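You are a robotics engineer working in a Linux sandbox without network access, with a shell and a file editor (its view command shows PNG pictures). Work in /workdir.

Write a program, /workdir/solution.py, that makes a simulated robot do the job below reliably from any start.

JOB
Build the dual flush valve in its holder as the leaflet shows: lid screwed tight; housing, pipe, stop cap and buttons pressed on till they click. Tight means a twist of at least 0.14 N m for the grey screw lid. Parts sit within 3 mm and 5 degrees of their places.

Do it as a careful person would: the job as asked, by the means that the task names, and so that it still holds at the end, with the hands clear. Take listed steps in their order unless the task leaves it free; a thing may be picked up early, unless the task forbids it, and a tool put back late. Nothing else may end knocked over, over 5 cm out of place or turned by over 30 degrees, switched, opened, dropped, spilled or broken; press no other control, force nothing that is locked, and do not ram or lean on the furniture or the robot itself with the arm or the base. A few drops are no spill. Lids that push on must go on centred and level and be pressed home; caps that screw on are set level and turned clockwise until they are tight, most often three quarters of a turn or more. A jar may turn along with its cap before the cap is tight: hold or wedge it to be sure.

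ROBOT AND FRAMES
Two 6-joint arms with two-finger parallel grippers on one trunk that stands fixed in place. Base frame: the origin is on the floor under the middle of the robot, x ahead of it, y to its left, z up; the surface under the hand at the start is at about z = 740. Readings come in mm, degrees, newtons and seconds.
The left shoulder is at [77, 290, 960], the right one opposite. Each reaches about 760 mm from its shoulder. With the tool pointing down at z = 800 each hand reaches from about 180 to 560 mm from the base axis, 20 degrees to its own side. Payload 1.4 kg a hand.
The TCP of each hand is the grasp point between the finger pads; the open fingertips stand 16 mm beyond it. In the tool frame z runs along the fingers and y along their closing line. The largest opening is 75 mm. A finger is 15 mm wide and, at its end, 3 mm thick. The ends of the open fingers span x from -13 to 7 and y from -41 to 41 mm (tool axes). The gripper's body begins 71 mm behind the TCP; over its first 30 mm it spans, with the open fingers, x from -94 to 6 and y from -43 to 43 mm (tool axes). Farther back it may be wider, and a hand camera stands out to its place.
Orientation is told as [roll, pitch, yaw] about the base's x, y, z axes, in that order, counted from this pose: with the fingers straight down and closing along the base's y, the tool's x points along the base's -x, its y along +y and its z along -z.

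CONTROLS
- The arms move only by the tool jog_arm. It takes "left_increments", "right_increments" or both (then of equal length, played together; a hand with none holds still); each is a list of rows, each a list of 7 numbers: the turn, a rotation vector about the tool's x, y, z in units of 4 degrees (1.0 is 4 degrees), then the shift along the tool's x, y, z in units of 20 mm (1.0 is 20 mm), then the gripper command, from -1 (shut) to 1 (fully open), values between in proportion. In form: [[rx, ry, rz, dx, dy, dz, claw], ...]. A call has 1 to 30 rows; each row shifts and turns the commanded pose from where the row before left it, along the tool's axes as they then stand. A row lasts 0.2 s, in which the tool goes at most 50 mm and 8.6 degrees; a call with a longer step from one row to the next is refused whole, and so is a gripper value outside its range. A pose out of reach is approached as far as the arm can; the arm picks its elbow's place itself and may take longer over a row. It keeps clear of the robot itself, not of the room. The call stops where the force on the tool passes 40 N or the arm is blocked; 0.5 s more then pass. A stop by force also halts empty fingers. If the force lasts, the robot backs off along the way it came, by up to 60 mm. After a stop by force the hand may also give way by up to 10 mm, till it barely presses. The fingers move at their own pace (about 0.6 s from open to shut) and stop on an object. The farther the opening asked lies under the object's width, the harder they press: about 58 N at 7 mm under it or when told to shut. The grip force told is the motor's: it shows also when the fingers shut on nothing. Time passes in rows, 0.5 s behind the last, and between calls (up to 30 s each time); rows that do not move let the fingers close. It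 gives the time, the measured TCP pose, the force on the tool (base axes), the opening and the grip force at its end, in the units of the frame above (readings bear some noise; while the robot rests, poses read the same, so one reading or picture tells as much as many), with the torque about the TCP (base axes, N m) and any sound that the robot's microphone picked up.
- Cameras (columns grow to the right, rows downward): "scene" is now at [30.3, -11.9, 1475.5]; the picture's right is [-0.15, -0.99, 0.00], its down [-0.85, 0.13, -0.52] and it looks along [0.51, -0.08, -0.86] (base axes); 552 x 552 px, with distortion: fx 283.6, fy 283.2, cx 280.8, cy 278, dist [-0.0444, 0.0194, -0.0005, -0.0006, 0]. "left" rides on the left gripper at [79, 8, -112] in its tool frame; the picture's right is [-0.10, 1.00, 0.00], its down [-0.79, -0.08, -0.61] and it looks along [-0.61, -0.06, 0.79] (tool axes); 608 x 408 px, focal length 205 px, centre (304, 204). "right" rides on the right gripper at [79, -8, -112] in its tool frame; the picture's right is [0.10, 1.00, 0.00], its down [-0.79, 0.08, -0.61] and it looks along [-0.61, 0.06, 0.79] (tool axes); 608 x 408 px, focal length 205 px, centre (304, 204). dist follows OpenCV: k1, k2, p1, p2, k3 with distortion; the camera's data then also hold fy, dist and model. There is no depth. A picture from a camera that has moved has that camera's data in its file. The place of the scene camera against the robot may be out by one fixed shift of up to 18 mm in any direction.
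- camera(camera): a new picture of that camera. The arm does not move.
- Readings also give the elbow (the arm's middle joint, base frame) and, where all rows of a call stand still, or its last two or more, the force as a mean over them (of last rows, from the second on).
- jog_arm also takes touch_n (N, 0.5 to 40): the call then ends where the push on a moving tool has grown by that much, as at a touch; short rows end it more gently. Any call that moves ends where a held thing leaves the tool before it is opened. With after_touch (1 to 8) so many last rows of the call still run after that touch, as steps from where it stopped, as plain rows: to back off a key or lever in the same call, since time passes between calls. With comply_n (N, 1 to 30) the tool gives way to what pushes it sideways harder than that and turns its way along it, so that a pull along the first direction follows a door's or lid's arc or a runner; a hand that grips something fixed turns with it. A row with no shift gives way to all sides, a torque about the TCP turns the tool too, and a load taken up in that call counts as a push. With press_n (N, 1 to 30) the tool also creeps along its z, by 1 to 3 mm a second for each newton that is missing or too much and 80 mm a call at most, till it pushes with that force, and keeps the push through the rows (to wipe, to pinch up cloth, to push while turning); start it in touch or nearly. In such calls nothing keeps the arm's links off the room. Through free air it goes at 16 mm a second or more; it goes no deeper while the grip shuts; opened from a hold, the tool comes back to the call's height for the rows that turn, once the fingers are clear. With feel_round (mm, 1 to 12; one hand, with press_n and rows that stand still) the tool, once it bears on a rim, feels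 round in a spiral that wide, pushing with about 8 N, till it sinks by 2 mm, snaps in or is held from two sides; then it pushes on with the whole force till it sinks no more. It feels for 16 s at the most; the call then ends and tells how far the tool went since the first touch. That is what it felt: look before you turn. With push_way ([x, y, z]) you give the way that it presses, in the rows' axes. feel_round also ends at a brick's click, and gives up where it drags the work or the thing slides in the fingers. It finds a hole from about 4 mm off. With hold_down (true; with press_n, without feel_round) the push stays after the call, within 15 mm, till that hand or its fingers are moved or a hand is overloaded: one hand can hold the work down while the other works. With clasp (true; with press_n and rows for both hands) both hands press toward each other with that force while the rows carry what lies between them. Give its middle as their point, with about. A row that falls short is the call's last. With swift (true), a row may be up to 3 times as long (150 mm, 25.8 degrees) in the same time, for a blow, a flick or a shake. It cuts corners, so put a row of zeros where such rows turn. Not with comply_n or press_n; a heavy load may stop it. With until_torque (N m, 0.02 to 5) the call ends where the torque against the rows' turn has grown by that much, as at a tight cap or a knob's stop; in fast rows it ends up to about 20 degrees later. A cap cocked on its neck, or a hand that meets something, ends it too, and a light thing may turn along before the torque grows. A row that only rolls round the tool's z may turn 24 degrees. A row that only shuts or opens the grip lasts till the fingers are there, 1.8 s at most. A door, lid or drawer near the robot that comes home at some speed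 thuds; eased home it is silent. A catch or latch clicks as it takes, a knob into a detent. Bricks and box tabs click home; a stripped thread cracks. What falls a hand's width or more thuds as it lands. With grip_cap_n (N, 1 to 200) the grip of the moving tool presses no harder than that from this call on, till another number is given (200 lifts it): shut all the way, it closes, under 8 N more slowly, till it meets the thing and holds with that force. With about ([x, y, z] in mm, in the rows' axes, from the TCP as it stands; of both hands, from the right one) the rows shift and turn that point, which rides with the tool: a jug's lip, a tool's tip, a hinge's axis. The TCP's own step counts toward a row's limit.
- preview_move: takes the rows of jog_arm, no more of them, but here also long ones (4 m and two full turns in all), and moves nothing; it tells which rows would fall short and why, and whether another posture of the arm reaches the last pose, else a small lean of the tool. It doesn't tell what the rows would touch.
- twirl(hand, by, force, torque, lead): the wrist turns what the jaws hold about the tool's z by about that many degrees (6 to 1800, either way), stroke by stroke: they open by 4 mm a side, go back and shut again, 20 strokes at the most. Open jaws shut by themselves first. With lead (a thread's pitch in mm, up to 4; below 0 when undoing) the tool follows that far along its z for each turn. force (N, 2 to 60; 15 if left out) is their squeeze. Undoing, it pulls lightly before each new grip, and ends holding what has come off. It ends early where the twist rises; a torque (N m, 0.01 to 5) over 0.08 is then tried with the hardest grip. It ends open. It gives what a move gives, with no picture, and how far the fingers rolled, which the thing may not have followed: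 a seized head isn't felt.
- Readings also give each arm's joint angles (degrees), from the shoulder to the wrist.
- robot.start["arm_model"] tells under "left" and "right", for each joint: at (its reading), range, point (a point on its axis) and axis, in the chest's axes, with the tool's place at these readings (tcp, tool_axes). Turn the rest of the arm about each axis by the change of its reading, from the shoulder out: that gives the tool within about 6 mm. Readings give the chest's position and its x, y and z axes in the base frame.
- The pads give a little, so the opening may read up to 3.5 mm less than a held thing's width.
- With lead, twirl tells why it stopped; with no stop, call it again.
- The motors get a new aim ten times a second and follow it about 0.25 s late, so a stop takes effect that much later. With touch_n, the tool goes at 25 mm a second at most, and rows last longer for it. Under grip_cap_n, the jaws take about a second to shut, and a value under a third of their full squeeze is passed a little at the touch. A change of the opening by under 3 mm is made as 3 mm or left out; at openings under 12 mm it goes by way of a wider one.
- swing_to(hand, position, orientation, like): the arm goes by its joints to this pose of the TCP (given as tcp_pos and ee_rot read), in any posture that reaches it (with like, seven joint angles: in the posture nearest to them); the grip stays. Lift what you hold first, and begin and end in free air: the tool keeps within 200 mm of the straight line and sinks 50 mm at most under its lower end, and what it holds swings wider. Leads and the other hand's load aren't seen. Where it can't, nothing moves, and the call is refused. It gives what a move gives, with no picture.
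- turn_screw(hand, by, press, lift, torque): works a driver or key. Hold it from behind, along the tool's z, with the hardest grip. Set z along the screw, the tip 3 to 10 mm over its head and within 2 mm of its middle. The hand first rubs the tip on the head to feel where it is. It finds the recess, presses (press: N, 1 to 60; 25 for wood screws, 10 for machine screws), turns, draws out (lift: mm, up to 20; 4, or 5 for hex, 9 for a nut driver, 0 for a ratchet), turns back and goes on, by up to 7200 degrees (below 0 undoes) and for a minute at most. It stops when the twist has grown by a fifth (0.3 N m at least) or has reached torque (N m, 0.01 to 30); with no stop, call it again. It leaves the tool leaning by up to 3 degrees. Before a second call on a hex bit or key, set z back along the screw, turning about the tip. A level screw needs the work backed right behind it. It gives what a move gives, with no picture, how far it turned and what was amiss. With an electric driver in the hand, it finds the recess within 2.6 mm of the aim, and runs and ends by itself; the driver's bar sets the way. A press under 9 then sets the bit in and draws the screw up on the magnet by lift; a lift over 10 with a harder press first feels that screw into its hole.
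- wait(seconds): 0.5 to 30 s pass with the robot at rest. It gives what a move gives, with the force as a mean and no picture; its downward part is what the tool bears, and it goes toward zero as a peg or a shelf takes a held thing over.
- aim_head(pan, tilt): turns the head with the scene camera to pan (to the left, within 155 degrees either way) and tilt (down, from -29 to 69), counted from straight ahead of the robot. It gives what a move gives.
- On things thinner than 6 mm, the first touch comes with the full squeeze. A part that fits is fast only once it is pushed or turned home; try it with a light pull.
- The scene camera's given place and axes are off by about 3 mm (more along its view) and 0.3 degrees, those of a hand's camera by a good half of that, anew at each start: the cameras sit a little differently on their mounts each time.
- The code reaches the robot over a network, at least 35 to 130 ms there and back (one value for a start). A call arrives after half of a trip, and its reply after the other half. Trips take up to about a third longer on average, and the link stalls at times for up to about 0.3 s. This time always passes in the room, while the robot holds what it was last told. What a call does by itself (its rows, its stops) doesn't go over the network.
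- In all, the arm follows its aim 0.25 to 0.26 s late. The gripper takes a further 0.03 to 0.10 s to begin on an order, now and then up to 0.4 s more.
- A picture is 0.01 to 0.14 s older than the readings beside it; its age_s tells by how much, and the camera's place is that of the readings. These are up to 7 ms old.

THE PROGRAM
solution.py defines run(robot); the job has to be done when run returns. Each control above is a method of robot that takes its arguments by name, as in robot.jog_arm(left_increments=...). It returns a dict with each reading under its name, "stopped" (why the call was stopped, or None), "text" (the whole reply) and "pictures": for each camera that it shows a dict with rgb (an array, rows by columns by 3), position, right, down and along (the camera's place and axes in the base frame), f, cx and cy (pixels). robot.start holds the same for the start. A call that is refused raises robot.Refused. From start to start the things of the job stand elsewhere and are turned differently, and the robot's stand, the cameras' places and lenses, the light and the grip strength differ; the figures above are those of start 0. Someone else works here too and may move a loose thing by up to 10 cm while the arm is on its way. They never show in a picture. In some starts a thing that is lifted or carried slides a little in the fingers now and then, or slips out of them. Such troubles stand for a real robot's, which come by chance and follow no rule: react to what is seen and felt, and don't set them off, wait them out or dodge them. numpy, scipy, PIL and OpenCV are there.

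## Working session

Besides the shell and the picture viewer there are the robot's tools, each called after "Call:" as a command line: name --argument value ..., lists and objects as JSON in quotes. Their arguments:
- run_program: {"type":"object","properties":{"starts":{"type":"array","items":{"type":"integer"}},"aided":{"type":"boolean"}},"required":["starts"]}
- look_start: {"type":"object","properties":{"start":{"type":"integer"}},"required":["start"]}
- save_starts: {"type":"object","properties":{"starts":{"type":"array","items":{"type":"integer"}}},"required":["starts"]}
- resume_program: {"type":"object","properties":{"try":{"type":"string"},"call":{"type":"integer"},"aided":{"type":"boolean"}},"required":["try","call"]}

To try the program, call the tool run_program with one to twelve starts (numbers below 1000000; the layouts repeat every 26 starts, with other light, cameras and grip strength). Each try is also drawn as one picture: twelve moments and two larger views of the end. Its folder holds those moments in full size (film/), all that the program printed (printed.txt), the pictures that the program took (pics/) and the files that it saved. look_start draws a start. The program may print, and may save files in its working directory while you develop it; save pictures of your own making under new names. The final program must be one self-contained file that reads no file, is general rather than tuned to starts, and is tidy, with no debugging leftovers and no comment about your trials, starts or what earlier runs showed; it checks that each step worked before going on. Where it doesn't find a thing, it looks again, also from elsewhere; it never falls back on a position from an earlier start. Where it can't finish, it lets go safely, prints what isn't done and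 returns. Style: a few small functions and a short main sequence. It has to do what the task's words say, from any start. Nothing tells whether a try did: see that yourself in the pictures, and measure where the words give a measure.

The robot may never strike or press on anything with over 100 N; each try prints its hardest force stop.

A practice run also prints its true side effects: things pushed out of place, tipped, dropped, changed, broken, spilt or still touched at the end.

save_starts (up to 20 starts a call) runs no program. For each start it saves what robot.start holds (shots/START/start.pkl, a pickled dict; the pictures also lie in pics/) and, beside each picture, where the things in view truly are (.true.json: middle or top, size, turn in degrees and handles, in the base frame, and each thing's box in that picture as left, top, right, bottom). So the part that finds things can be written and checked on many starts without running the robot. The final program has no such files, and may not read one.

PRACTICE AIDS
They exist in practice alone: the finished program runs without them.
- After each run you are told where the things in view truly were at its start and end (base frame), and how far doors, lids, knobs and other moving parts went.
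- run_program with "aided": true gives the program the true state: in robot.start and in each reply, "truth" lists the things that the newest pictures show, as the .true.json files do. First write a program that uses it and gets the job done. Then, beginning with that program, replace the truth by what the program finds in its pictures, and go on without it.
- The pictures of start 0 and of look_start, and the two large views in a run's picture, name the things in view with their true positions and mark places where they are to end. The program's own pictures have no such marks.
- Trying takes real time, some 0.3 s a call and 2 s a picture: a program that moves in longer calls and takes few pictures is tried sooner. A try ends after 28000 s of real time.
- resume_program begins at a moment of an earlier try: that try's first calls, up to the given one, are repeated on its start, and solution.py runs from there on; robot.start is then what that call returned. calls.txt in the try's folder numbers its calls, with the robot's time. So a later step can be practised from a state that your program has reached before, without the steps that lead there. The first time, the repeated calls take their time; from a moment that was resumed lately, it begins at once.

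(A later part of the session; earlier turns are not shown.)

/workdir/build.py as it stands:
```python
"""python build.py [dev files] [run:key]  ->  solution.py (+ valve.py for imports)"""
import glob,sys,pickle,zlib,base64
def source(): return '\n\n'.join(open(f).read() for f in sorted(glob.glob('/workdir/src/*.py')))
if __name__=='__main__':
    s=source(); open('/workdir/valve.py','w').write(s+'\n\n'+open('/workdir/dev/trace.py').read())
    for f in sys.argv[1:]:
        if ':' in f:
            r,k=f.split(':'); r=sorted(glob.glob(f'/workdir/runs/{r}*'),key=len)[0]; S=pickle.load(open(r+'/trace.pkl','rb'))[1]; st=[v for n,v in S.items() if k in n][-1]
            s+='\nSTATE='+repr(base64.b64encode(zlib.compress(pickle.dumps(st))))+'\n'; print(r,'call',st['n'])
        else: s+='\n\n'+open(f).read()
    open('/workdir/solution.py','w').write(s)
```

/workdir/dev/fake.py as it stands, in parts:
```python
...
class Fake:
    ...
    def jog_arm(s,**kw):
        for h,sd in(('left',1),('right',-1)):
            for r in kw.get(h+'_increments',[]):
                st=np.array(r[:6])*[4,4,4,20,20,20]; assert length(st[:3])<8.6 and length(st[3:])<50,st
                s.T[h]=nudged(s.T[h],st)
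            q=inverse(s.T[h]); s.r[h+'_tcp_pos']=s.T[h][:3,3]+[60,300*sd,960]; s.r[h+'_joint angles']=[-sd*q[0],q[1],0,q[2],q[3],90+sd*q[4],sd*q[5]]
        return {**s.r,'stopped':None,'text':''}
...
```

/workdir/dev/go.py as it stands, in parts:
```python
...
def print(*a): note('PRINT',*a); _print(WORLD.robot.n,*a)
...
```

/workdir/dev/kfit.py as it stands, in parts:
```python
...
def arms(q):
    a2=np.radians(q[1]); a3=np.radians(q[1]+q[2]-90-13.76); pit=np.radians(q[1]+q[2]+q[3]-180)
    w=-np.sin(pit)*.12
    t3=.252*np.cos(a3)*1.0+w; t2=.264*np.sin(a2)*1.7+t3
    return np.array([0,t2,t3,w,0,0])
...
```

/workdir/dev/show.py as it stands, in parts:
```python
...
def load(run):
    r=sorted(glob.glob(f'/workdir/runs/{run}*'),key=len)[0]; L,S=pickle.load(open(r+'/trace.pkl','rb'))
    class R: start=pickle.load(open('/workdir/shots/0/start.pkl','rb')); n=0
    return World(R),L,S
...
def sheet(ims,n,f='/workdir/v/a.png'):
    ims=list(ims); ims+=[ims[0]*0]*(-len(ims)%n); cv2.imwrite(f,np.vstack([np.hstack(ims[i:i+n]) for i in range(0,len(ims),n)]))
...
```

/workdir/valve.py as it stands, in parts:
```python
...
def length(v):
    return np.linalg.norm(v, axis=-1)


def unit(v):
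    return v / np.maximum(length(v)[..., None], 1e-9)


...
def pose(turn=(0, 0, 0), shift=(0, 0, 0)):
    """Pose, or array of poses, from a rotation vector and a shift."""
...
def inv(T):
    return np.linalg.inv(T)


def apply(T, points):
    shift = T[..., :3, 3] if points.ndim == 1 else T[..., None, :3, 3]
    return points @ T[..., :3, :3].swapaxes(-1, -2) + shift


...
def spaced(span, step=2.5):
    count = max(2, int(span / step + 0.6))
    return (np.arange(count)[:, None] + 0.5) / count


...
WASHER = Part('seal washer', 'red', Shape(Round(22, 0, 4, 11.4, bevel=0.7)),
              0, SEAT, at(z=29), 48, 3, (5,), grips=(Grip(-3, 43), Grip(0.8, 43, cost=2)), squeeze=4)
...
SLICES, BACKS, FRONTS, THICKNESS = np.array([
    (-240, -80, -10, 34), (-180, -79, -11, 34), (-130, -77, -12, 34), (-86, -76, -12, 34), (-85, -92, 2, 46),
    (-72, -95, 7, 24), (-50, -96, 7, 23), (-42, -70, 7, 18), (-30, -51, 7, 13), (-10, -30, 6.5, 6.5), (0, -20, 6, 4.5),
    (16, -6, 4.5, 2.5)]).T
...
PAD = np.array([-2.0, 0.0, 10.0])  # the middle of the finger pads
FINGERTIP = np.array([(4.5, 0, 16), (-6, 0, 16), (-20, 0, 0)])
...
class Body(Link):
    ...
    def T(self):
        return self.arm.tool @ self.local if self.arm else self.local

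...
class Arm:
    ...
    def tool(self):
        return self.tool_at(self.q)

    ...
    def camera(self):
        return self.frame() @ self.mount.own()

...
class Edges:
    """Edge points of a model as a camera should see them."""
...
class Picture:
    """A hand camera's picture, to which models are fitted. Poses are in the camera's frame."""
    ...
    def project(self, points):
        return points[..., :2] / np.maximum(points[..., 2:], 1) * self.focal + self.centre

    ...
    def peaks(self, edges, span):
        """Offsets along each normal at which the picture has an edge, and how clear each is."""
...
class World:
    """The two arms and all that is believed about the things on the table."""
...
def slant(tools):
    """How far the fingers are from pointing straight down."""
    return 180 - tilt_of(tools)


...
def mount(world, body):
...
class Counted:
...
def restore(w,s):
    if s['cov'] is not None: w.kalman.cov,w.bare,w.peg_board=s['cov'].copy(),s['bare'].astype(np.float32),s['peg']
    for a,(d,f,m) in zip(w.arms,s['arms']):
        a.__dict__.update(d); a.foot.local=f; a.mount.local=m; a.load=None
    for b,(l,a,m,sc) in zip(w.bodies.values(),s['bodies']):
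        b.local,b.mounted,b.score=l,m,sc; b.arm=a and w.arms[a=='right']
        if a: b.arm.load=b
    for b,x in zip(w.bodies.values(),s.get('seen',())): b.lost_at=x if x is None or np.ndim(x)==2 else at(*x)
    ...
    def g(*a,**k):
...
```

```bash
cd /workdir && ls runs/026_start3 | head; sed -n 78,86p runs/026_start3/calls.txt | cut -c1-400; for s in 1 2 5 6 7 8 15; do echo "-- $s"; grep -E "seal washer" runs/026_start$s/trace.txt | grep -E "look|PRINT|plan" | sed -e 's/   look/ L/; s/  */ /g' | cut -c1-150 | head -${N:-22}; done | cut -c1-150 | head -120
```

```text
calls.txt
film
film.png
pics
printed.txt
solution.py
trace.pkl
trace.txt
78 269.7 s jog_arm
79 269.8 s camera
80 272.7 s jog_arm
81 272.8 s camera
82 277.8 s jog_arm
83 279.1 s jog_arm
84 279.9 s swing_to
85 281.1 s jog_arm
86 282.2 s jog_arm
-- 1
51 p20 plan seal washer right tilt 0 [0. 0. 6.8] False
56 p21 L seal washer 0.97 base None gap 59 err [ 8.5 11.8 0.5] true [470.0, -266.0, 758.0] 0 -69.00
59 p22 L seal washer 0.94 base None gap 59 err [ 8.4 11.8 0.4] true [470.0, -266.0, 758.0] 0 -69.00
61 p23 L seal washer 0.91 base None gap 59 err [ 8.3 11.8 0.4] true [470.0, -266.0, 758.0] 0 -69.00
64 p24 L seal washer None base None gap 41 err [ 8.5 11.2 0.9] true [467.0, -265.0, 792.0] 0 -69.00
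67 p25 L seal washer None base 0.84 gap 41 off [-1.8 0.3 69.6] err [ 3.9 11.6 0.2] true [445.0, -50.0, 849.0] 1 128.00
69 p26 L seal washer None base 0.87 gap 41 off [-1.9 -0.6 53.1] err [ 3.9 11.7 -0.3] true [445.0, -51.0, 833.0] 1 127.00
72 p27 L seal washer None base 0.80 gap 43 off [ 1.4 -0.1 11.7] err [ 3.2 11.2 0.3] true [449.0, -50.0, 791.0] 1 127.00
83 p28 L seal washer 0.79 base 0.81 gap 56 off [-0.5 0.3 -1. ] err [ 4.5 11.4 -1.4] true [446.0, -50.0, 780.0] 0 127.00
85 p29 L seal washer 0.85 base 0.84 gap 56 off [-0.5 0.2 -1.1] err [ 4.5 11.4 -1.5] true [446.0, -50.0, 780.0] 0 127.00
-- 2
58 p21 plan seal washer right tilt 0 [0. 0. 6.8] False
61 p22 L seal washer 0.99 base None gap 59 err [-12.9 -2.1 0.6] true [433.0, -300.0, 758.0] 0 -64.00
64 p23 L seal washer 0.92 base None gap 59 err [-12.9 -2.4 0.6] true [433.0, -300.0, 758.0] 0 -64.00
67 p24 L seal washer 0.92 base None gap 59 err [-12.9 -2.5 0.6] true [433.0, -300.0, 758.0] 0 -64.00
70 p25 L seal washer None base None gap 41 err [-12.6 -2.5 0.7] true [431.0, -300.0, 792.0] 0 -65.00
73 p26 L seal washer None base 0.80 gap 41 off [-2.8 -2. 71.2] err [-14.6 -1.8 0.9] true [445.0, -152.0, 850.0] 0 130.00
76 p27 L seal washer None base 0.79 gap 41 off [-0.1 -0.2 53.2] err [-13.9 -2. -0.1] true [447.0, -150.0, 833.0] 0 130.00
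80 p28 L seal washer None base 0.82 gap 43 off [ 0.9 0.3 10. ] err [-13.8 -1.6 0.8] true [448.0, -150.0, 789.0] 0 131.00
94 p29 L seal washer 0.72 base 0.79 gap 56 off [-0.4 0.3 -0.9] err [-12.9 -1.7 -1.1] true [446.0, -150.0, 780.0] 0 129.00
96 p30 L seal washer 1.00 base 0.85 gap 56 off [-0.3 0.1 -1.1] err [-12.8 -1.7 -1.3] true [446.0, -150.0, 780.0] 0 129.00
-- 5
99 p33 plan seal washer right tilt 0 [0. 0. 6.8] False
103 p34 L seal washer 0.93 base None gap 59 err [-2.5 -3.7 1. ] true [498.0, -369.0, 758.0] 0 -92.00
106 p35 L seal washer 0.92 base None gap 59 err [-2.5 -4. 1. ] true [498.0, -369.0, 758.0] 0 -92.00
110 p36 L seal washer 0.89 base None gap 59 err [-2.5 -4.1 0.9] true [498.0, -369.0, 758.0] 0 -92.00
113 p37 L seal washer None base None gap 41 err [-2.5 -4.5 0.7] true [498.0, -369.0, 792.0] 0 -92.00
122 p38 plan seal washer right tilt 15 [0. 0. 8.3] False
124 p39 L seal washer 1.02 base 0.80 gap 59 err [-3. -3.5 0. ] true [577.0, -149.0, 742.0] 180 -146.00
128 p40 L seal washer 1.02 base 0.80 gap 59 err [-3. -3.5 0. ] true [577.0, -149.0, 742.0] 180 -146.00
130 p41 L seal washer 0.98 base 0.84 gap 59 err [-3.1 -3.5 -0. ] true [577.0, -149.0, 742.0] 180 -146.00
133 p42 L seal washer None base 0.83 gap 41 err [-3.3 -3.9 -0.1] true [577.0, -149.0, 776.0] 180 -146.00
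136 p43 L seal washer None base 0.80 gap 41 off [-3.9 -3.3 62.9] err [-3. -4. -0.8] true [493.0, -153.0, 843.0] 179 -56.00
139 p44 L seal washer None base 0.83 gap 41 off [ 1.9 -0.8 54.4] err [-2.2 -3.5 -0.3] true [498.0, -151.0, 834.0] 179 -56.00
143 p45 L seal washer None base 0.83 gap 43 off [ 1.2 0.4 11.6] err [-2.9 -4.4 -0.2] true [498.0, -149.0, 791.0] 180 -56.00
153 p46 L seal washer 0.83 base 0.79 gap 56 off [ 0.9 0.2 -0.1] err [-3.6 -3.7 -0.9] true [498.0, -150.0, 780.0] 180 -56.00
155 p47 L seal washer 0.79 base 0.83 gap 56 off [ 0.9 0.2 -0.1] err [-3.6 -3.7 -0.9] true [498.0, -150.0, 780.0] 180 -56.00
-- 6
76 p29 plan seal washer right tilt 7 [-0. 0. 7.3] False
81 p30 L seal washer 0.99 base None gap 59 err [12.5 -3.4 0.5] true [584.0, -208.0, 758.0] 0 -111.00
84 p31 L seal washer 0.87 base None gap 59 err [12.6 -3.4 0.4] true [584.0, -208.0, 758.0] 0 -111.00
86 p32 L seal washer 0.91 base None gap 59 err [12.6 -3.5 0.4] true [584.0, -208.0, 758.0] 0 -111.00
96 p33 plan seal washer right tilt 23 [0. 0. 8.8] False
98 p34 L seal washer 0.87 base None gap 60 err [13. -4.2 -0.1] true [589.0, -206.0, 758.0] 0 -103.00
101 p35 L seal washer 0.78 base None gap 60 err [12.7 -4.1 -0.2] true [589.0, -206.0, 758.0] 0 -103.00
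104 p36 L seal washer 0.73 base None gap 60 err [12.8 -4.2 -0.4] true [589.0, -206.0, 758.0] 0 -103.00
107 p37 L seal washer None base None gap 41 err [10.7 -3.4 0.1] true [589.0, -207.0, 788.0] 1 -105.00
110 p38 L seal washer None base 0.70 gap 41 off [-3.3 -1.9 66.6] err [13.7 -4.6 0.2] true [443.0, -50.0, 846.0] 1 15.00
112 p39 L seal washer None base 0.75 gap 41 off [-0.2 0.6 53.3] err [13.9 -5.2 -0. ] true [446.0, -47.0, 833.0] 0 15.00
116 p40 L seal washer None base 0.67 gap 42 off [-0.2 0.6 8.7] err [13.9 -5.3 -0.7] true [446.0, -47.0, 789.0] 0 15.00
130 p41 L seal washer 0.76 base 0.66 gap 56 off [ 0.1 0.2 -0.1] err [13.2 -3.9 -0.5] true [447.0, -49.0, 780.0] 0 13.00
132 p42 L seal washer 0.77 base 0.70 gap 56 off [ 0.2 0.2 -0.2] err [13.2 -3.9 -0.6] true [447.0, -49.0, 780.0] 0 13.00
-- 7
68 p28 plan seal washer right tilt 0 [0. 0. 6.8] False
73 p29 L seal washer 0.97 base None gap 59 err [-2.7 -1.6 0.9] true [435.0, -105.0, 758.0] 0 -100.00
77 p30 L seal washer 0.94 base None gap 59 err [-2.6 -1.7 0.9] true [435.0, -105.0, 758.0] 0 -100.00
79 p31 L seal washer 0.85 base None gap 59 err [-2.6 -1.8 0.9] true [435.0, -105.0, 758.0] 0 -100.00
82 p32 L seal washer None base 0.84 gap 41 err [-2.7 -0.5 0.6] true [433.0, -107.0, 791.0] 1 -100.00
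85 p33 L seal washer None base 0.85 gap 41 off [ 2.7 0.1 72.3] err [-2.1 -1.6 0.8] true [450.0, 51.0, 851.0] 1 65.00
87 p34 L seal washer None base 0.83 gap 41 off [ 0.4 -0.8 54. ] err [-2.5 -1.5 0.5] true [448.0, 50.0, 833.0] 0 65.00
91 p35 L seal washer None base 0.83 gap 43 off [0.1 0.6 9.5] err [-2.8 -1. 0. ] true [448.0, 51.0, 789.0] 1 64.00
105 p36 L seal washer 0.84 base 0.82 gap 56 off [ 0.3 -0.1 -0.3] err [-1.7 -0.7 -0.8] true [447.0, 50.0, 780.0] 0 61.00
107 p37 L seal washer 0.99 base 0.84 gap 56 off [ 0.4 -0. -0.3] err [-1.6 -0.7 -0.8] true [447.0, 50.0, 780.0] 0 61.00
-- 8
82 p24 plan seal washer right tilt 0 [0. 0. 6.8] False
84 p25 L seal washer 0.97 base None gap 59 err [-7.6 -1.2 0.5] true [581.0, -407.0, 758.0] 0 -97.00
87 p26 L seal washer 0.89 base None gap 59 err [-7.4 -1.3 0.5] true [581.0, -407.0, 758.0] 0 -97.00
89 p27 L seal washer 0.90 base None gap 59 err [-7.3 -1.3 0.5] true [581.0, -407.0, 758.0] 0 -97.00
92 p28 L seal washer None base None gap 41 err [-6.6 -1.7 0.1] true [581.0, -407.0, 797.0] 1 -97.00
95 p29 L seal washer None base 0.77 gap 41 off [-0.4 -3.5 71.9] err [-7.2 -0.3 -0.3] true [497.0, -204.0, 852.0] 0 82.00
97 p30 L seal washer None base 0.84 gap 41 off [ 0.1 -0.9 56.2] err [-6.9 -0.9 -0.1] true [497.0, -201.0, 836.0] 0 83.00
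101 p31 L seal washer None base 0.82 gap 43 off [ 0.3 0.3 10.7] err [-7.6 -0.6 -0.5] true [498.0, -200.0, 791.0] 0 86.00
119 p32 L seal washer None base 0.77 gap 56 off [ 0.1 -0. -0.1] err [-5.9 -0.9 -0.2] true [496.0, -200.0, 780.0] 0 90.00
121 p33 L seal washer None base 0.82 gap 56 off [ 0.1 -0. -0.1] err [-5.9 -0.9 -0.2] true [496.0, -200.0, 780.0] 0 90.00
-- 15
60 p20 plan seal washer right tilt 0 [0. 0. 6.8] False
62 p21 L seal washer 0.98 base 0.85 gap 59 err [-12.3 4.5 0.2] true [364.0, -303.0, 758.0] 0 -135.00
65 p22 L seal washer 1.00 base None gap 59 err [-12.5 4.6 0.2] true [364.0, -303.0, 758.0] 0 -135.00
67 p23 L seal washer 0.98 base None gap 59 err [-12.5 4.7 0.2] true [364.0, -303.0, 758.0] 0 -135.00
77 p24 plan seal washer right tilt 0 [0. 0. 6.8] False
79 p25 L seal washer 1.00 base 0.84 gap 59 err [-12.8 4.8 -0.1] true [363.0, -302.0, 758.0] 0 -128.00
82 p26 L seal washer 0.98 base 0.87 gap 59 err [-12.9 4.9 -0.1] true [363.0, -302.0, 758.0] 0 -128.00
84 p27 L seal washer 0.96 base None gap 59 err [-13. 4.9 -0.1] true [363.0, -302.0, 758.0] 0 -128.00
87 p27 PRINT Trying again: the fingers missed the seal washer.
92 p28 plan seal washer right tilt 0 [0. 0. 6.8] False
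94 p29 L seal washer 1.02 base 0.86 gap 59 err [-11.4 5. -0.1] true [358.0, -304.0, 758.0] 0 -125.00
98 p30 L seal washer 1.01 base 0.87 gap 59 err [-11.4 5. -0.1] true [358.0, -304.0, 758.0] 0 -125.00
100 p31 L seal washer 0.98 base None gap 59 err [-11.5 5. -0.1] true [358.0, -304.0, 758.0] 0 -125.00
110 p32 plan seal washer right tilt 0 [0. 0. 6.8] False
112 p33 L seal washer 0.95 base None gap 58 err [-11.9 5.8 -0.1] true [357.0, -304.0, 758.0] 0 -128.00
115 p34 L seal washer 0.91 base None gap 58 err [-12. 5.6 -0.1] true [357.0, -304.0, 758.0] 0 -128.00
117 p35 L seal washer 0.88 base None gap 58 err [-12.1 5.5 -0.2] true [357.0, -304.0, 758.0] 0 -128.00
120 p36 L seal washer None base None gap 41 err [-12.8 4.9 -0.2] true [356.0, -303.0, 793.0] 0 -128.00
122 p37 L seal washer None base 0.83 gap 41 off [ 0.2 -5.7 70.1] err [-13.1 5.2 -0.6] true [422.0, -145.0, 850.0] 0 112.00
125 p38 L seal washer None base 0.81 gap 41 off [ 1. -1.5 54.3] err [-13.3 5.4 -0.3] true [423.0, -141.0, 834.0] 1 112.00
128 p39 L seal washer None base 0.86 gap 43 off [-0.3 1. 8.4] err [-13.6 5.9 -0.1] true [422.0, -139.0, 788.0] 1 112.00
146 p40 L seal washer 0.89 base 0.84 gap 56 off [ 0.1 0.1 -0.4] err [-13.2 6. -1.1] true [422.0, -140.0, 780.0] 0 105.00
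```

```bash
cd /workdir && cat dev/show.py | head -40; python dev/show.py 026_start3 29-32 -z
```

```text
"""python dev/show.py RUN i j k ... [-z]: overlays of a traced try's looks -> v/a.png (-z: zoom on the handled part, -r: raw beside)"""
import sys,glob; sys.path.insert(0,'/workdir')
from valve import *
import valve
def load(run):
    r=sorted(glob.glob(f'/workdir/runs/{run}*'),key=len)[0]; L,S=pickle.load(open(r+'/trace.pkl','rb'))
    class R: start=pickle.load(open('/workdir/shots/0/start.pkl','rb')); n=0
    return World(R),L,S
def shot_of(l): return {**l['shot'],'rgb':cv2.imdecode(l['jpg'],1)[...,::-1].copy()}
def draw(w,l,k=1.0,zoom=0,raw=False,label=''):
    restore(w,l['state']); a=w.arms[l['arm']=='right']; shot=shot_of(l); pic=Picture(shot,a); cam=a.tool@a.mount.local
    im=cv2.resize(shot['rgb'][...,::-1],None,fx=k,fy=k,interpolation=cv2.INTER_CUBIC)
    for b in [] if raw else w.known():
        e=pic.edges(b.shape,inv(cam)@b.T,w.others([b],cam))
        for u,o in zip(e.pixels,e.outer):
            if o or k>2: cv2.circle(im,tuple(int(x) for x in ((u+.5)*k-.5)*16),8,(0,255,0) if o else (255,0,255),-1,cv2.LINE_AA,4)
        s=l['scores'].get(b.part.name)
        if len(e.pixels) and not zoom: cv2.putText(im,b.part.name.replace('valve ','')[:5]+(' %.2f'%s if s is not None else ''),tuple(int(x*k) for x in e.pixels.max(0)),0,.4,(255,255,255),1,cv2.LINE_AA)
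    if zoom:
        b=[b for b in w.known() if b.part.name==l['body']]
        c=pic.project(apply(inv(cam),b[0].T[:3,3])) if b else np.array([304,180])
        im=cv2.getRectSubPix(im,(zoom,zoom),tuple(float(x) for x in np.clip(c,60,[548,348])*k))
    im=im[::-1,::-1].copy() if zoom else im
    cv2.putText(im,label,(3,14),0,.5,(0,255,255),1,cv2.LINE_AA); return im
def sheet(ims,n,f='/workdir/v/a.png'):
    ims=list(ims); ims+=[ims[0]*0]*(-len(ims)%n); cv2.imwrite(f,np.vstack([np.hstack(ims[i:i+n]) for i in range(0,len(ims),n)]))
if __name__=='__main__':
    w,L,S=load(sys.argv[1]); ids=[j for a in sys.argv[2:] if a[0]!='-' for j in (range(int(a.split('-')[0]),int(a.split('-')[-1])+1))]
    raws=(True,False) if '-r' in sys.argv else (True,) if '-R' in sys.argv else (False,)
    if '-z' in sys.argv: sheet([draw(w,L[i-1],2.6,400,r,str(i)) for i in ids for r in raws],min(4,len(ids)*len(raws)))
    else: sheet([draw(w,L[i-1],1 if len(ids)>2 else 1.5,0,r,str(i)) for i in ids for r in raws],min(3,len(ids)*len(raws)))
```

View /workdir/v/a.png

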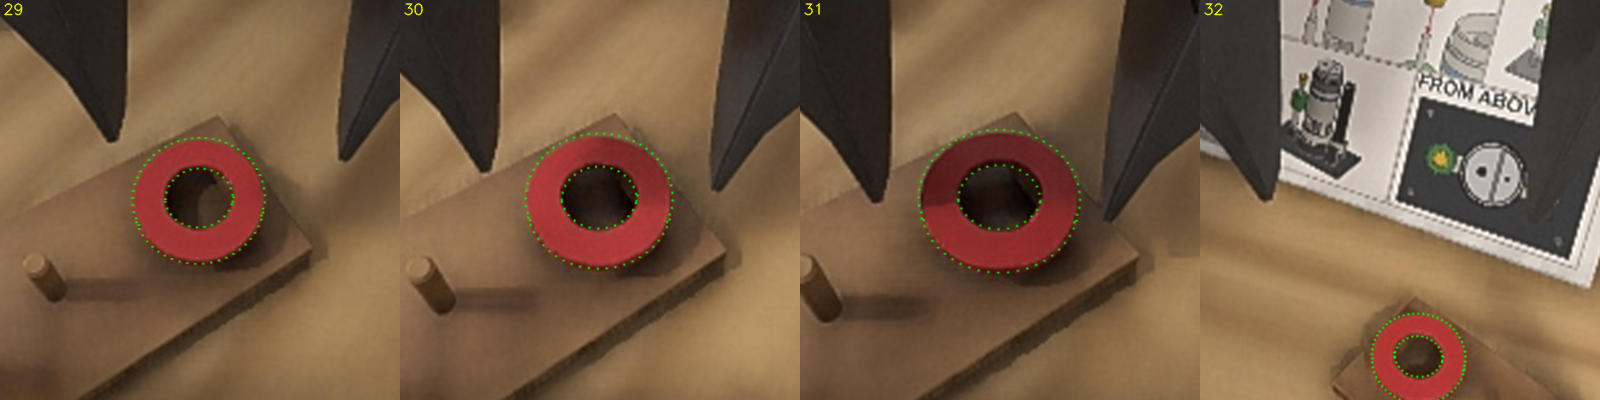

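```bash
cd /workdir && cat > solution.py <<'E'
def run(robot):
    for i in range(8):
        r=robot.jog_arm(right_increments=[[0,0,0,0,0,0,-1]],grip_cap_n=4)
        print(r['time'],r['right_finger_gap'],r['right_gripper_force'],r['right_wrist_force'],[l for l in r['text'].split('\n') if not l.startswith(('left_','right_','chest','head','time'))])
    robot.camera(camera='right')
E
```

```text
(no output)
```

Call:
resume_program --try "026_start3" --call 81

```text
start 3: the program ran to its end; ended at 282 s after 9 calls; force stops 0; side effects: none; picture: runs/027_start3/film.png
truly, at the start (base frame, mm): valve seat middle [437.0, 166.0, 798.0], turned 148.0 degrees; red seal washer middle [576.0, -192.0, 758.0], turned -113.0 degrees; grey lift tube middle [412.0, -194.0, 788.0], turned 174.0 degrees; blue float middle [259.0, -167.0, 755.0], turned -62.0 degrees; steel ring weight middle [272.0, -243.0, 744.0], turned 45.0 degrees; green float middle [413.0, -132.0, 754.0], turned 13.0 degrees; white valve housing middle [448.0, 420.0, 768.0], turned 24.0 degrees; black overflow pipe middle [533.0, -297.0, 808.0], turned -113.0 degrees; yellow stop cap middle [336.0, -141.0, 747.0], turned 116.0 degrees; grey screw lid middle [578.0, 158.0, 751.0], turned -165.0 degrees; large flush button middle [609.0, 300.0, 748.0], turned 132.0 degrees; small flush button middle [285.0, 76.0, 748.0], turned -140.0 degrees; peg board middle [554.0, -246.0, 757.0], turned -113.0 degrees
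truly, at the end (base frame, mm): valve seat middle [447.0, -3.0, 806.0], turned -90.0 degrees; red seal washer middle [576.0, -192.0, 758.0], turned -113.0 degrees; grey lift tube middle [412.0, -194.0, 788.0], turned 174.0 degrees; blue float middle [259.0, -167.0, 755.0], turned -62.0 degrees; steel ring weight middle [272.0, -243.0, 744.0], turned 45.0 degrees; green float middle [413.0, -132.0, 754.0], turned 13.0 degrees; white valve housing middle [448.0, 420.0, 768.0], turned 24.0 degrees; black overflow pipe middle [533.0, -297.0, 808.0], turned -113.0 degrees; yellow stop cap middle [336.0, -141.0, 747.0], turned 116.0 degrees; grey screw lid middle [578.0, 158.0, 751.0], turned -165.0 degrees; large flush button middle [609.0, 300.0, 748.0], turned 132.0 degrees; small flush button middle [285.0, 76.0, 748.0], turned -140.0 degrees; peg board middle [554.0, -246.0, 757.0], turned -113.0 degrees; valve leaflet middle [779.0, -77.0, 873.0], turned -98.0 degrees; valve carton middle [852.0, -500.0, 790.0], turned -96.0 degrees
277.1 0.0 31.9 [-0.4, 0.2, -2.0] ["right joints allow a turn about the tool's z of: [40.0, -10.0]"]
277.9 0.0 31.7 [0.6, -0.3, -2.4] ["right joints allow a turn about the tool's z of: [40.0, -10.0]"]
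278.6 0.0 31.3 [1.3, 0.7, -1.7] ["right joints allow a turn about the tool's z of: [40.0, -10.0]"]
279.4 0.0 31.8 [0.1, 1.7, -2.2] ["right joints allow a turn about the tool's z of: [40.0, -10.0]"]
280.1 0.0 31.6 [0.6, 1.0, -3.2] ["right joints allow a turn about the tool's z of: [40.0, -10.0]"]
280.9 0.0 31.4 [-0.4, 0.7, -2.7] ["right joints allow a turn about the tool's z of: [40.0, -10.0]"]
281.6 0.0 31.4 [1.6, 0.3, -3.3] ["right joints allow a turn about the tool's z of: [40.0, -10.0]"]
282.3 0.0 31.6 [1.1, 0.7, -1.7] ["right joints allow a turn about the tool's z of: [40.0, -10.0]"]
```

```bash
cd /workdir && python build.py > /dev/null; ls runs/027_start3/pics | tail -3; python - <<'E'
import sys; sys.path.insert(0,'dev'); sys.path.insert(0,'.')
from show import *
import glob
w,L,S=load('026_start3')
for i in (30,31,35,39,43,44):
    restore(w,L[i-1]['state']); a=w.arms[1]; b=w.bodies[WASHER]
    print(i, a.q, 'tool',a.tool[:3,3],'slant',slant(a.tool),'tips',apply(a.tool,FINGERTIP)[:,2],'washer',b.T[:3,3], 'pad-washer',apply(a.tool,PAD)-b.T[:3,3])
f=sorted(glob.glob('runs/027_start3/pics/*right.png'))[-1]
im=cv2.imread(f); cv2.imwrite('v/a.png',cv2.resize(im[120:330,170:440],None,fx=3,fy=3,interpolation=cv2.INTER_CUBIC)[::-1,::-1])
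E
```

```text
107_right.png
116_right.json
116_right.png
30 [ 16.7  63.2  49.2  63.9  -0.2 102. ] tool [ 571.2 -196.3  791.7] slant 0.5242709419008804 tips [775.7 775.8 791.9] washer [ 569.1 -195.3  756.7] pad-washer [ 1.   0.8 25.1]
31 [ 16.6  63.5  52.8  60.   -0.2 102.3] tool [ 569.1 -197.7  774.1] slant 0.5590641948038524 tips [758.  758.1 774.3] washer [ 569.1 -195.4  756.7] pad-washer [-1.1 -0.5  7.4]
35 [ 17.2  63.4  53.8  59.2  -0.8 102.2] tool [ 568.3 -196.6  773.5] slant 0.1588438539922663 tips [757.5 757.5 773.6] washer [ 568.4 -194.8  755.8] pad-washer [-1.1 -0.   7.7]
39 [12.2 56.3 67.5 30.6  5.9 15.2] tool [ 580.4 -187.   773.7] slant 22.468758401375283 tips [757.2 761.2 781.4] washer [ 585.1 -183.2  755.7] pad-washer [ 0.3 -1.   9.5]
43 [12.2 56.7 66.6 31.   6.2 15.2] tool [ 581.6 -185.3  774.1] slant 22.55597081981685 tips [757.6 761.6 781.7] washer [ 585.1 -182.9  755.8] pad-washer [1.4 0.4 9.8]
44 [12.1 54.  64.2 36.1  6.3 15.6] tool [ 581.5 -186.5  805.8] slant 22.660137788562423 tips [789.3 793.4 813.5] washer [ 585.5 -184.2  787.1] pad-washer [ 1.   0.6 10.3]
```

View /workdir/v/a.png

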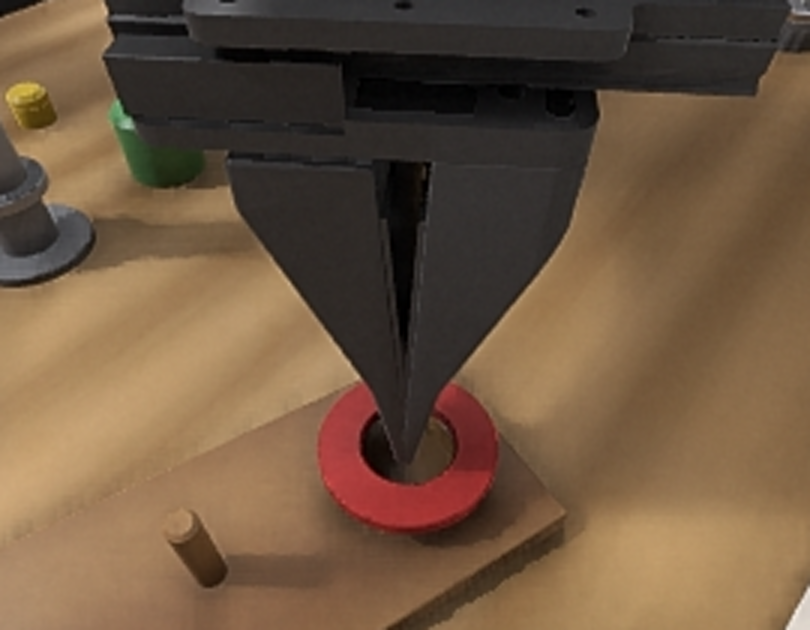

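```bash
cd /workdir && python - <<'E'
import sys; sys.path.insert(0,'dev'); sys.path.insert(0,'.')
from show import *
ims=[]
for s in (3,15,1,8):
    st=pickle.load(open(f'shots/{s}/start.pkl','rb'))
    class R: start=st
    w=World(R); a=w.arms[1]; shot=st['pictures']['right']; pic=Picture(shot,a)
    k=7; x0,y0=225,185
    im=cv2.resize(shot['rgb'][y0:y0+60,x0:x0+170,::-1],None,fx=k,fy=k,interpolation=cv2.INTER_CUBIC)
    for sy in (-1,1):
        P=np.array([(-20,0,0),(-6,0,16),(4.5,0,16),(4.5,2.5,16),(6,4.5,0),(6.5,6.5,-10),(6,0,0),(-6,2.5,16)],float); P[:,1]=sy*(P[:,1]+a.gap/2)
        for u in pic.project(apply(inv(a.mount.local),P)): cv2.circle(im,tuple(int(x) for x in ((u-[x0,y0]+.5)*k-.5)),2,(0,255,0),-1)
    ims.append(im)
sheet(ims,1)
E
```

```text
(no output)
```

View /workdir/v/a.png

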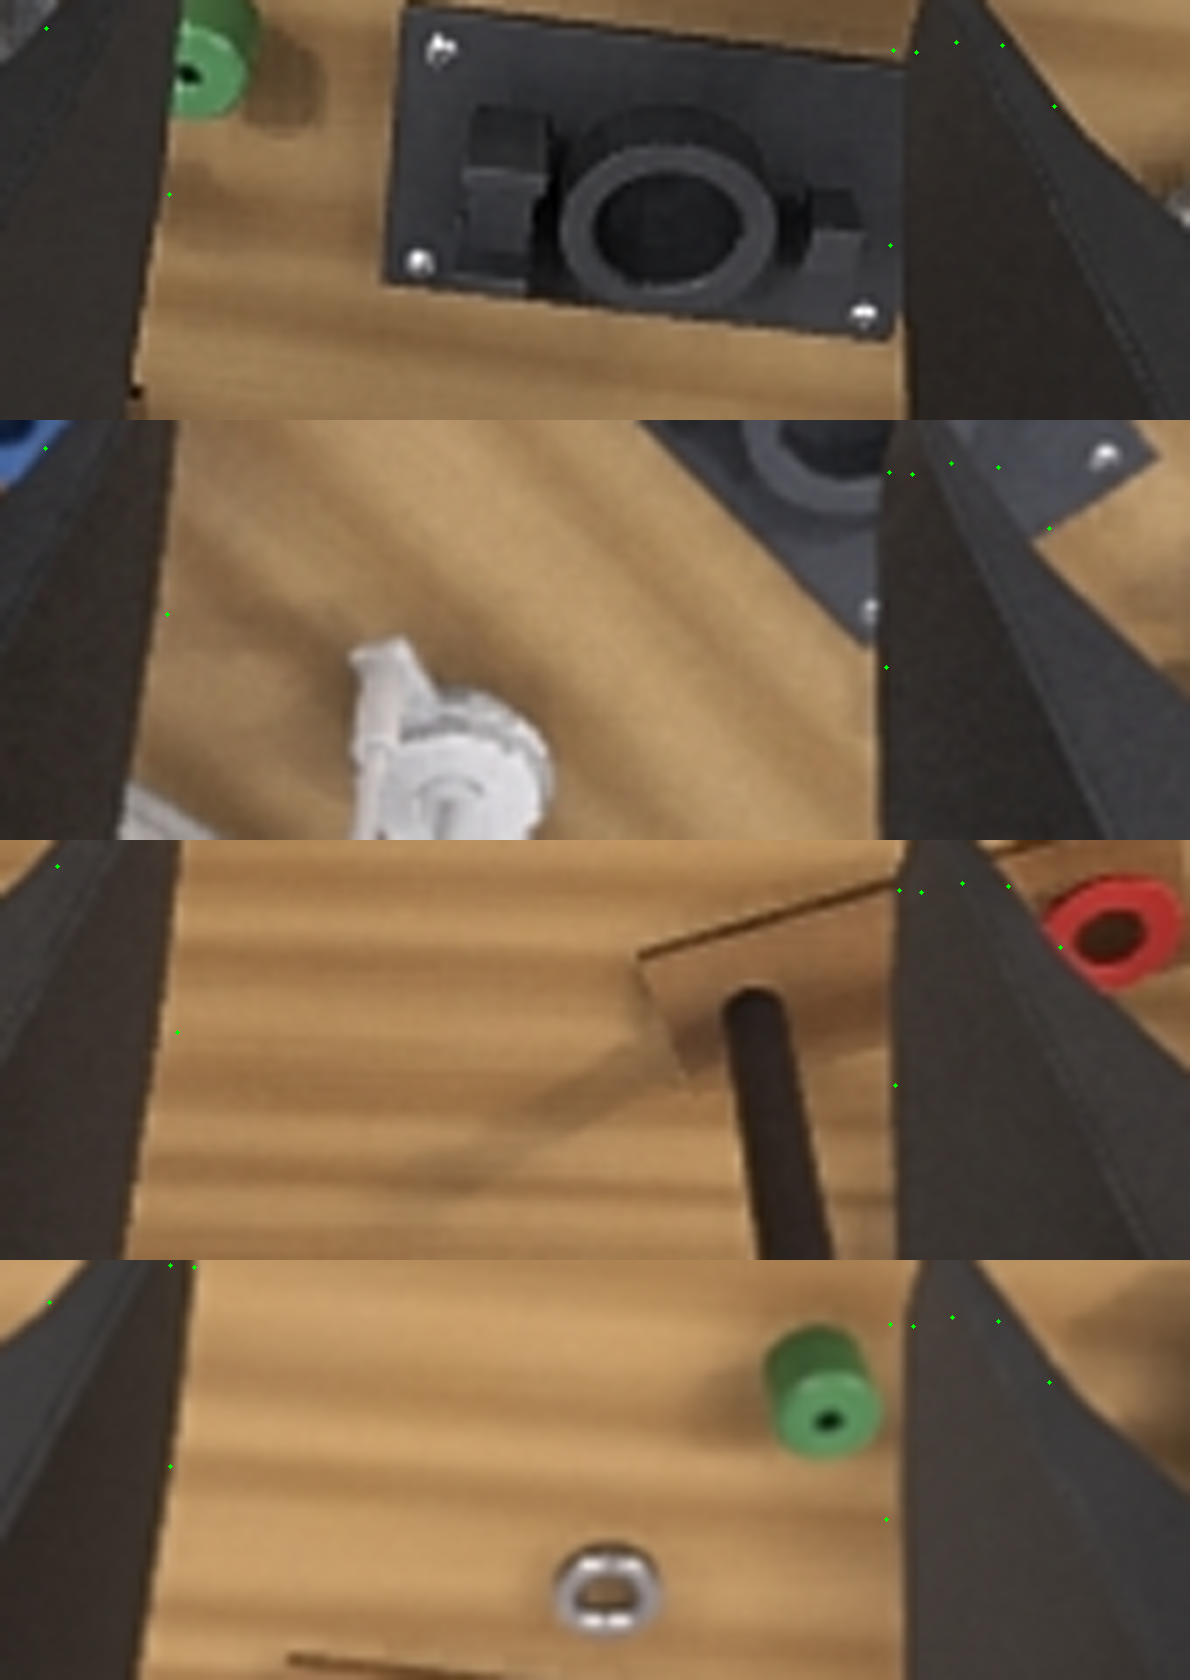

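```bash
cd /workdir && python - <<'E'
import sys; sys.path.insert(0,'dev'); sys.path.insert(0,'.')
from show import *
ims=[]
for s in (8,):
    st=pickle.load(open(f'shots/{s}/start.pkl','rb'))
    class R: start=st
    w=World(R); a=w.arms[1]; shot=st['pictures']['right']; pic=Picture(shot,a)
    k=4; x0,y0=130,160
    im=cv2.resize(shot['rgb'][y0:y0+190,x0:x0+380,::-1],None,fx=k,fy=k,interpolation=cv2.INTER_CUBIC)
    im=np.uint8(255*(im/255)**.7)
    for sy in (-1,1):
        P=np.vstack([np.c_[BACKS,0*BACKS,SLICES][-6:],np.c_[FRONTS,THICKNESS,SLICES][-6:],np.c_[FRONTS,0*BACKS,SLICES][-6:]]); P[:,1]=sy*(P[:,1]+a.gap/2)
        for i,u in enumerate(pic.project(apply(inv(a.mount.local),P))): cv2.circle(im,tuple(int(x) for x in ((u-[x0,y0]+.5)*k-.5)),3,[(0,255,0),(0,0,255),(255,255,0)][i//6],-1)
    ims.append(im)
sheet(ims,1)
E
```

```text
(no output)
```

View /workdir/v/a.png

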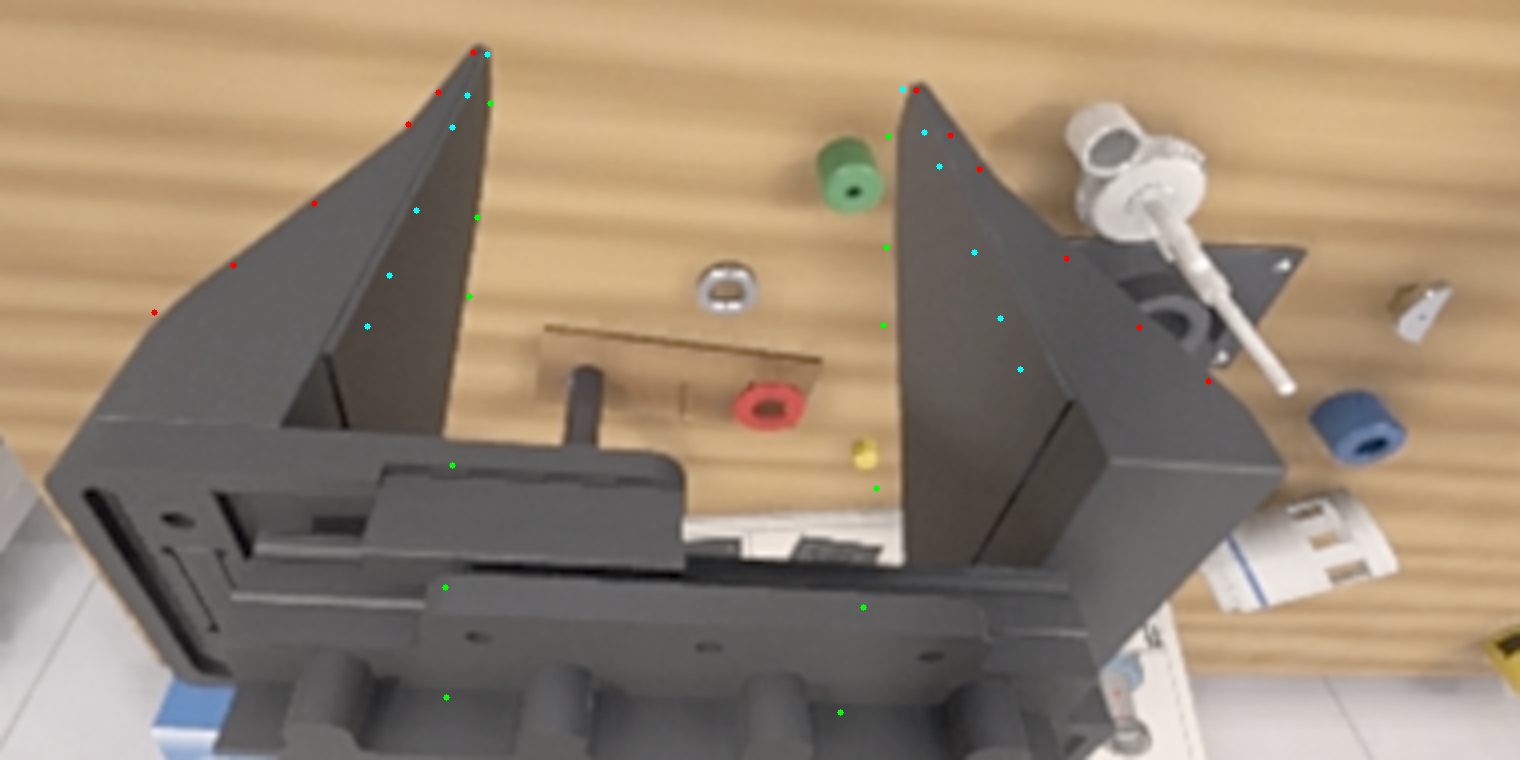

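```bash
cd /workdir && cat > dev/fingers.py <<'E'
import sys; sys.path.insert(0,'dev'); sys.path.insert(0,'.')
from show import *
np.set_printoptions(precision=2)
V0=np.array([(-45,1.5,-25),(-20,0.5,0),(-6,0,16),(4,0.5,16),(6,2,16),(6,4.5,0),(6.5,6.5,-10),(7,13,-30),(7,20,-46)],float)
free=[(i,1) for i in range(len(V0))]+[(3,0),(4,0)]
def pts(V,gap):
    P=[];A=[]
    for s in(-1,1):
        W=(V+[0,gap/2,0])*[1,s,1]
        for k,(a,b) in enumerate(zip(W,W[1:])):
            t=spaced(length(V0[k+1]-V0[k]),2.0); P.append(a+t*(b-a)); A.append(np.tile(unit(b-a)*s,(len(t),1)))
    return np.vstack(P),np.vstack(A)
data=[]
for s in range(26):
    st=pickle.load(open(f'shots/{s}/start.pkl','rb'))
    class R: start=st
    w=World(R)
    for a in w.arms: data.append([Picture(st['pictures'][a.name],a),inv(a.mount.local),a.gap,np.zeros(6),a.name,s])
V=V0.copy(); sig=np.array([.25]*3+[1.5]*3)
def proj(pic,T,d,V,gap): return pic.project(apply(pose(d[:3],d[3:])@T,pts(V,gap)[0]))
for it,(span,sg) in enumerate([(7,3),(6,2),(5,1.5),(4,1),(3,.8),(3,.6),(2.5,.5),(2.5,.5)]):
    n=len(data)*6+len(free); H=np.zeros((n,n)); g=np.zeros(n); res=[]
    for k,(pic,T,gap,d,_,_) in enumerate(data):
        P,A=pts(V,gap); Tc=pose(d[:3],d[3:])@T; u=pic.project(apply(Tc,P)); t=unit(pic.project(apply(Tc,P+.1*A))-u); N=np.c_[t[:,1],-t[:,0]]
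        off,clear=pic.peaks(Edges(P,u,N,None,None,1),span)
        near=clear*np.exp(-.5*(off/sg)**2); found=near.sum(1)/(near.sum(1)+.25); miss=(near*off).sum(1)/(near.sum(1)+1e-9)
        J=np.zeros((len(P),n))
        for j in range(6): J[:,6*k+j]=((proj(pic,T,d+1e-3*np.eye(6)[j],V,gap)-u)*N).sum(1)/1e-3
        for j,(i,c) in enumerate(free):
            W=V.copy(); W[i,c]+=1e-3; J[:,-len(free)+j]=((proj(pic,T,d,W,gap)-u)*N).sum(1)/1e-3
        wt=found*.4/sg**2; H+=(J.T*wt)@J; g+=J.T@(wt*miss); H[6*k:6*k+6,6*k:6*k+6]+=np.diag(1/sig**2); g[6*k:6*k+6]-=d/sig**2
        res.append((np.sqrt((found*miss**2).sum()/found.sum()),found.mean(),miss*found,found))
    H[-len(free):,-len(free):]+=np.eye(len(free))*.1
    x=np.linalg.solve(H,g)
    for k,row in enumerate(data): row[3]=row[3]+x[6*k:6*k+6]
    for j,(i,c) in enumerate(free): V[i,c]+=x[-len(free)+j]
    print(it,np.mean([r[0] for r in res]),np.mean([r[1] for r in res]),np.min([r[1] for r in res]))
print(V)
for h in('left','right'):
    D=np.array([r[3] for r in data if r[4]==h]); print(h,'mean',D.mean(0),'std',D.std(0))
    tip=np.array([apply(inv(r[1])@pose(r[3][:3],r[3][3:])@r[1],PAD)-PAD for r in data if r[4]==h]); print(' pad in tool: mean',tip.mean(0),'std',tip.std(0),'max',abs(tip).max(0)); print(tip[:,2])
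    print((sum(r[2] for r,d in zip(res,data) if d[4]==h)/sum(r[3] for r,d in zip(res,data) if d[4]==h)).round(1))
E
python dev/fingers.py
```

```text
0 1.6813982581373337 0.704393759317859 0.6025739803291451
1 0.6212246450156076 0.7233337330742331 0.6180210883048605
2 0.3592434054184802 0.7220557399989753 0.6147881386455888
3 0.27672614442503796 0.7107105277160426 0.5610892526485927
4 0.22787741543879259 0.7045805412520703 0.5312555266595426
5 0.2029570479640947 0.6984687504296575 0.506900537951992
6 0.18357816469351332 0.6963628974351022 0.49020878224942666
7 0.17756193209103083 0.7025659766670785 0.48363473061544
[[-45.     2.9  -25.  ]
 [-20.     0.74   0.  ]
 [ -6.     0.66  16.  ]
 [  4.61   0.37  16.  ]
 [  7.45   1.67  16.  ]
 [  6.     5.97   0.  ]
 [  6.5    7.13 -10.  ]
 [  7.    14.74 -30.  ]
 [  7.    21.52 -46.  ]]
left mean [-0.03 -0.03  0.05  0.06  0.73  0.11] std [0.07 0.08 0.11 0.75 1.02 2.01]
 pad in tool: mean [-0.7  -0.08 -0.4 ] std [1.53 0.87 1.68] max [3.5  1.69 3.28]
[ 1.03 -1.57 -1.93 -2.78  1.01 -1.2  -1.59 -3.28  0.46 -0.26 -2.21 -1.38  1.09  1.76  0.39  0.95  0.78  2.23  2.38 -2.65 -0.75 -1.73  1.95 -2.73 -1.07  0.58]
[-0.2 -0.2 -0.1 -0.1 -0.1 -0.1 -0.1 -0.  -0.  -0.  -0.  -0.   0.  -0.  -0.  -0.1 -0.  -0.1 -0.   0.1  0.1  0.   0.1  0.1  0.1  0.1  0.1 -0.  -0.   0.   0.2  0.1  0.1 -0.   0.   1.1  0.2 -0.2 -0.1
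  0.   0.   0.1  0.   0.1  0.   0.1  0.1  0.1  0.2  0.1  0.  -0.   0.  -0.   0.   0.  -0.  -0.1  0.   0.  -0.  -0.  -0.  -0.  -0.1 -0.1 -0.2 -0.1 -0.1  0.1  0.1  0.1  0.   0.1  0.   0.1  0.1  0.1
  0.  -0.   0.  -0.   0.  -0.  -0.  -0.  -0.1 -0.   0.   0.1  0.1  0.   0.   0.  -0.1 -0.1 -0.  -0.1 -0.   0.   0.  -0.  -0.2 -0.1  1.2  1.8  0.   0.1  0.1  0.  -0.  -0.  -0.1 -0.1 -0.   0.   0.1
  0.2  0.  -0.2 -0.2 -0.2 -0.1 -0.1 -0.1 -0.   0.   0.1  0.1  0.1  0.1  0.1  0.1  0.1  0.1  0.1  0.   0. ]
right mean [-0.05  0.04  0.   -0.14  0.52 -0.08] std [0.09 0.09 0.1  0.96 0.97 1.64]
 pad in tool: mean [-0.46  0.01 -0.45] std [1.25 1.14 1.55] max [2.81 1.81 4.78]
[ 1.76 -0.52 -1.32 -2.29 -1.11  0.33 -1.79  1.23 -0.25 -0.33 -0.15  1.28 -1.24  1.75 -0.55  0.02 -1.88 -1.25 -1.42 -4.78 -0.37  0.42 -2.37 -0.45  0.84  2.8 ]
[ 0.2  0.1  0.2  0.1  0.1  0.1  0.1  0.1  0.1  0.   0.   0.  -0.  -0.  -0.1 -0.  -0.1 -0.  -0.   0.   0.1  0.   0.   0.   0.  -0.  -0.  -0.  -0.1 -0.   0.  -0.  -0.1 -0.1 -0.1  nan  nan -0.   0.1
  0.1  0.1 -0.  -0.  -0.1 -0.1 -0.   0.1  0.1  0.2  0.1 -0.1 -0.1 -0.1 -0.1 -0.1 -0.  -0.   0.   0.   0.1  0.1  0.1  0.1  0.1  0.1  0.1  0.   0.1  0.1 -0.1 -0.1 -0.1 -0.1 -0.  -0.  -0.1 -0.1 -0.1
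 -0.1 -0.   0.  -0.  -0.  -0.   0.   0.   0.   0.   0.1  0.1  0.1  0.  -0.  -0.  -0.1 -0.  -0.1 -0.1 -0.   0.1  0.1  0.  -0.1 -0.   1.4  nan -0.2 -0.1 -0.1 -0.  -0.1 -0.  -0.   0.  -0.   0.   0.1
  0.2  0.  -0.1 -0.1 -0.1 -0.  -0.1 -0.1 -0.1 -0.1 -0.  -0.   0.  -0.  -0.   0.  -0.1 -0.1 -0.  -0.  -0. ]/workdir/dev/fingers.py:42: RuntimeWarning: invalid value encountered in divide
  print((sum(r[2] for r,d in zip(res,data) if d[4]==h)/sum(r[3] for r,d in zip(res,data) if d[4]==h)).round(1))
```

```bash
cd /workdir && sed -i 's/^V0=.*/V0=np.array([(-45,2.9,-25),(-20,0.7,0),(-6,0.6,16),(7,1,16),(6,6,0),(6.5,7.1,-10),(7,14.7,-30),(7,21.5,-46)],float)/; s/^free=.*/free=[(i,1) for i in range(len(V0))]+[(3,0),(slice(None),0),(slice(None),2)]/' dev/fingers.py && sed -i '$d' dev/fingers.py && cat >> dev/fingers.py <<'E'
C=np.linalg.inv(H[:6,:6]); J=np.array([(apply(inv(data[0][1])@pose(e[:3],e[3:])@data[0][1],PAD)-PAD)/1e-3 for e in 1e-3*np.eye(6)]); print('post',np.sqrt(np.diag(J.T@C@J)))
E
python dev/fingers.py | tail -20
```

```text
3 0.2763032636533977 0.6997289001363372 0.6042818432939031
4 0.22876455712156563 0.6979555492866061 0.592194188239261
5 0.20172954720848282 0.6927853227075637 0.5765292987909454
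6 0.18253474467854075 0.6888205609081375 0.5625795682518863
7 0.17812367652388025 0.6895490871983838 0.5545105780166003
[[-44.31   2.25 -28.21]
 [-19.31   0.07  -3.21]
 [ -5.31  -0.07  12.79]
 [ 10.13  -0.59  12.79]
 [  6.69   5.35  -3.21]
 [  7.19   6.67 -13.21]
 [  7.69  14.44 -33.21]
 [  7.69  21.18 -49.21]]
left mean [ 0.01 -0.04  0.03  0.14  0.13  0.  ] std [0.07 0.08 0.1  0.74 0.98 2.23]
 pad in tool: mean [-0.08  0.03 -0.06] std [1.61 0.88 1.86] max [3.71 1.76 4.41]
[ 1.46 -1.08 -1.4  -2.23  1.44 -0.65 -1.07 -2.76  0.92  0.23 -1.8  -4.41  1.55  2.26  0.86  1.38  1.27  2.68  2.85 -2.12 -0.25 -1.22  2.39 -2.21 -0.59  1.03]
right mean [-0.01  0.04 -0.01 -0.22 -0.15 -0.02] std [0.08 0.09 0.1  0.96 0.97 1.61]
 pad in tool: mean [ 0.1  -0.14  0.06] std [1.23 1.13 1.52] max [2.21 1.91 4.18]
[ 2.23  0.01 -0.79 -1.71 -0.61  0.81 -1.26  1.7   0.24  0.13  0.38  1.72 -0.72  2.23 -0.03  0.46 -1.34 -0.75 -0.88 -4.18  0.13  0.92 -1.83  0.06  1.32  3.26]
post [0.18 0.11 0.35]
```

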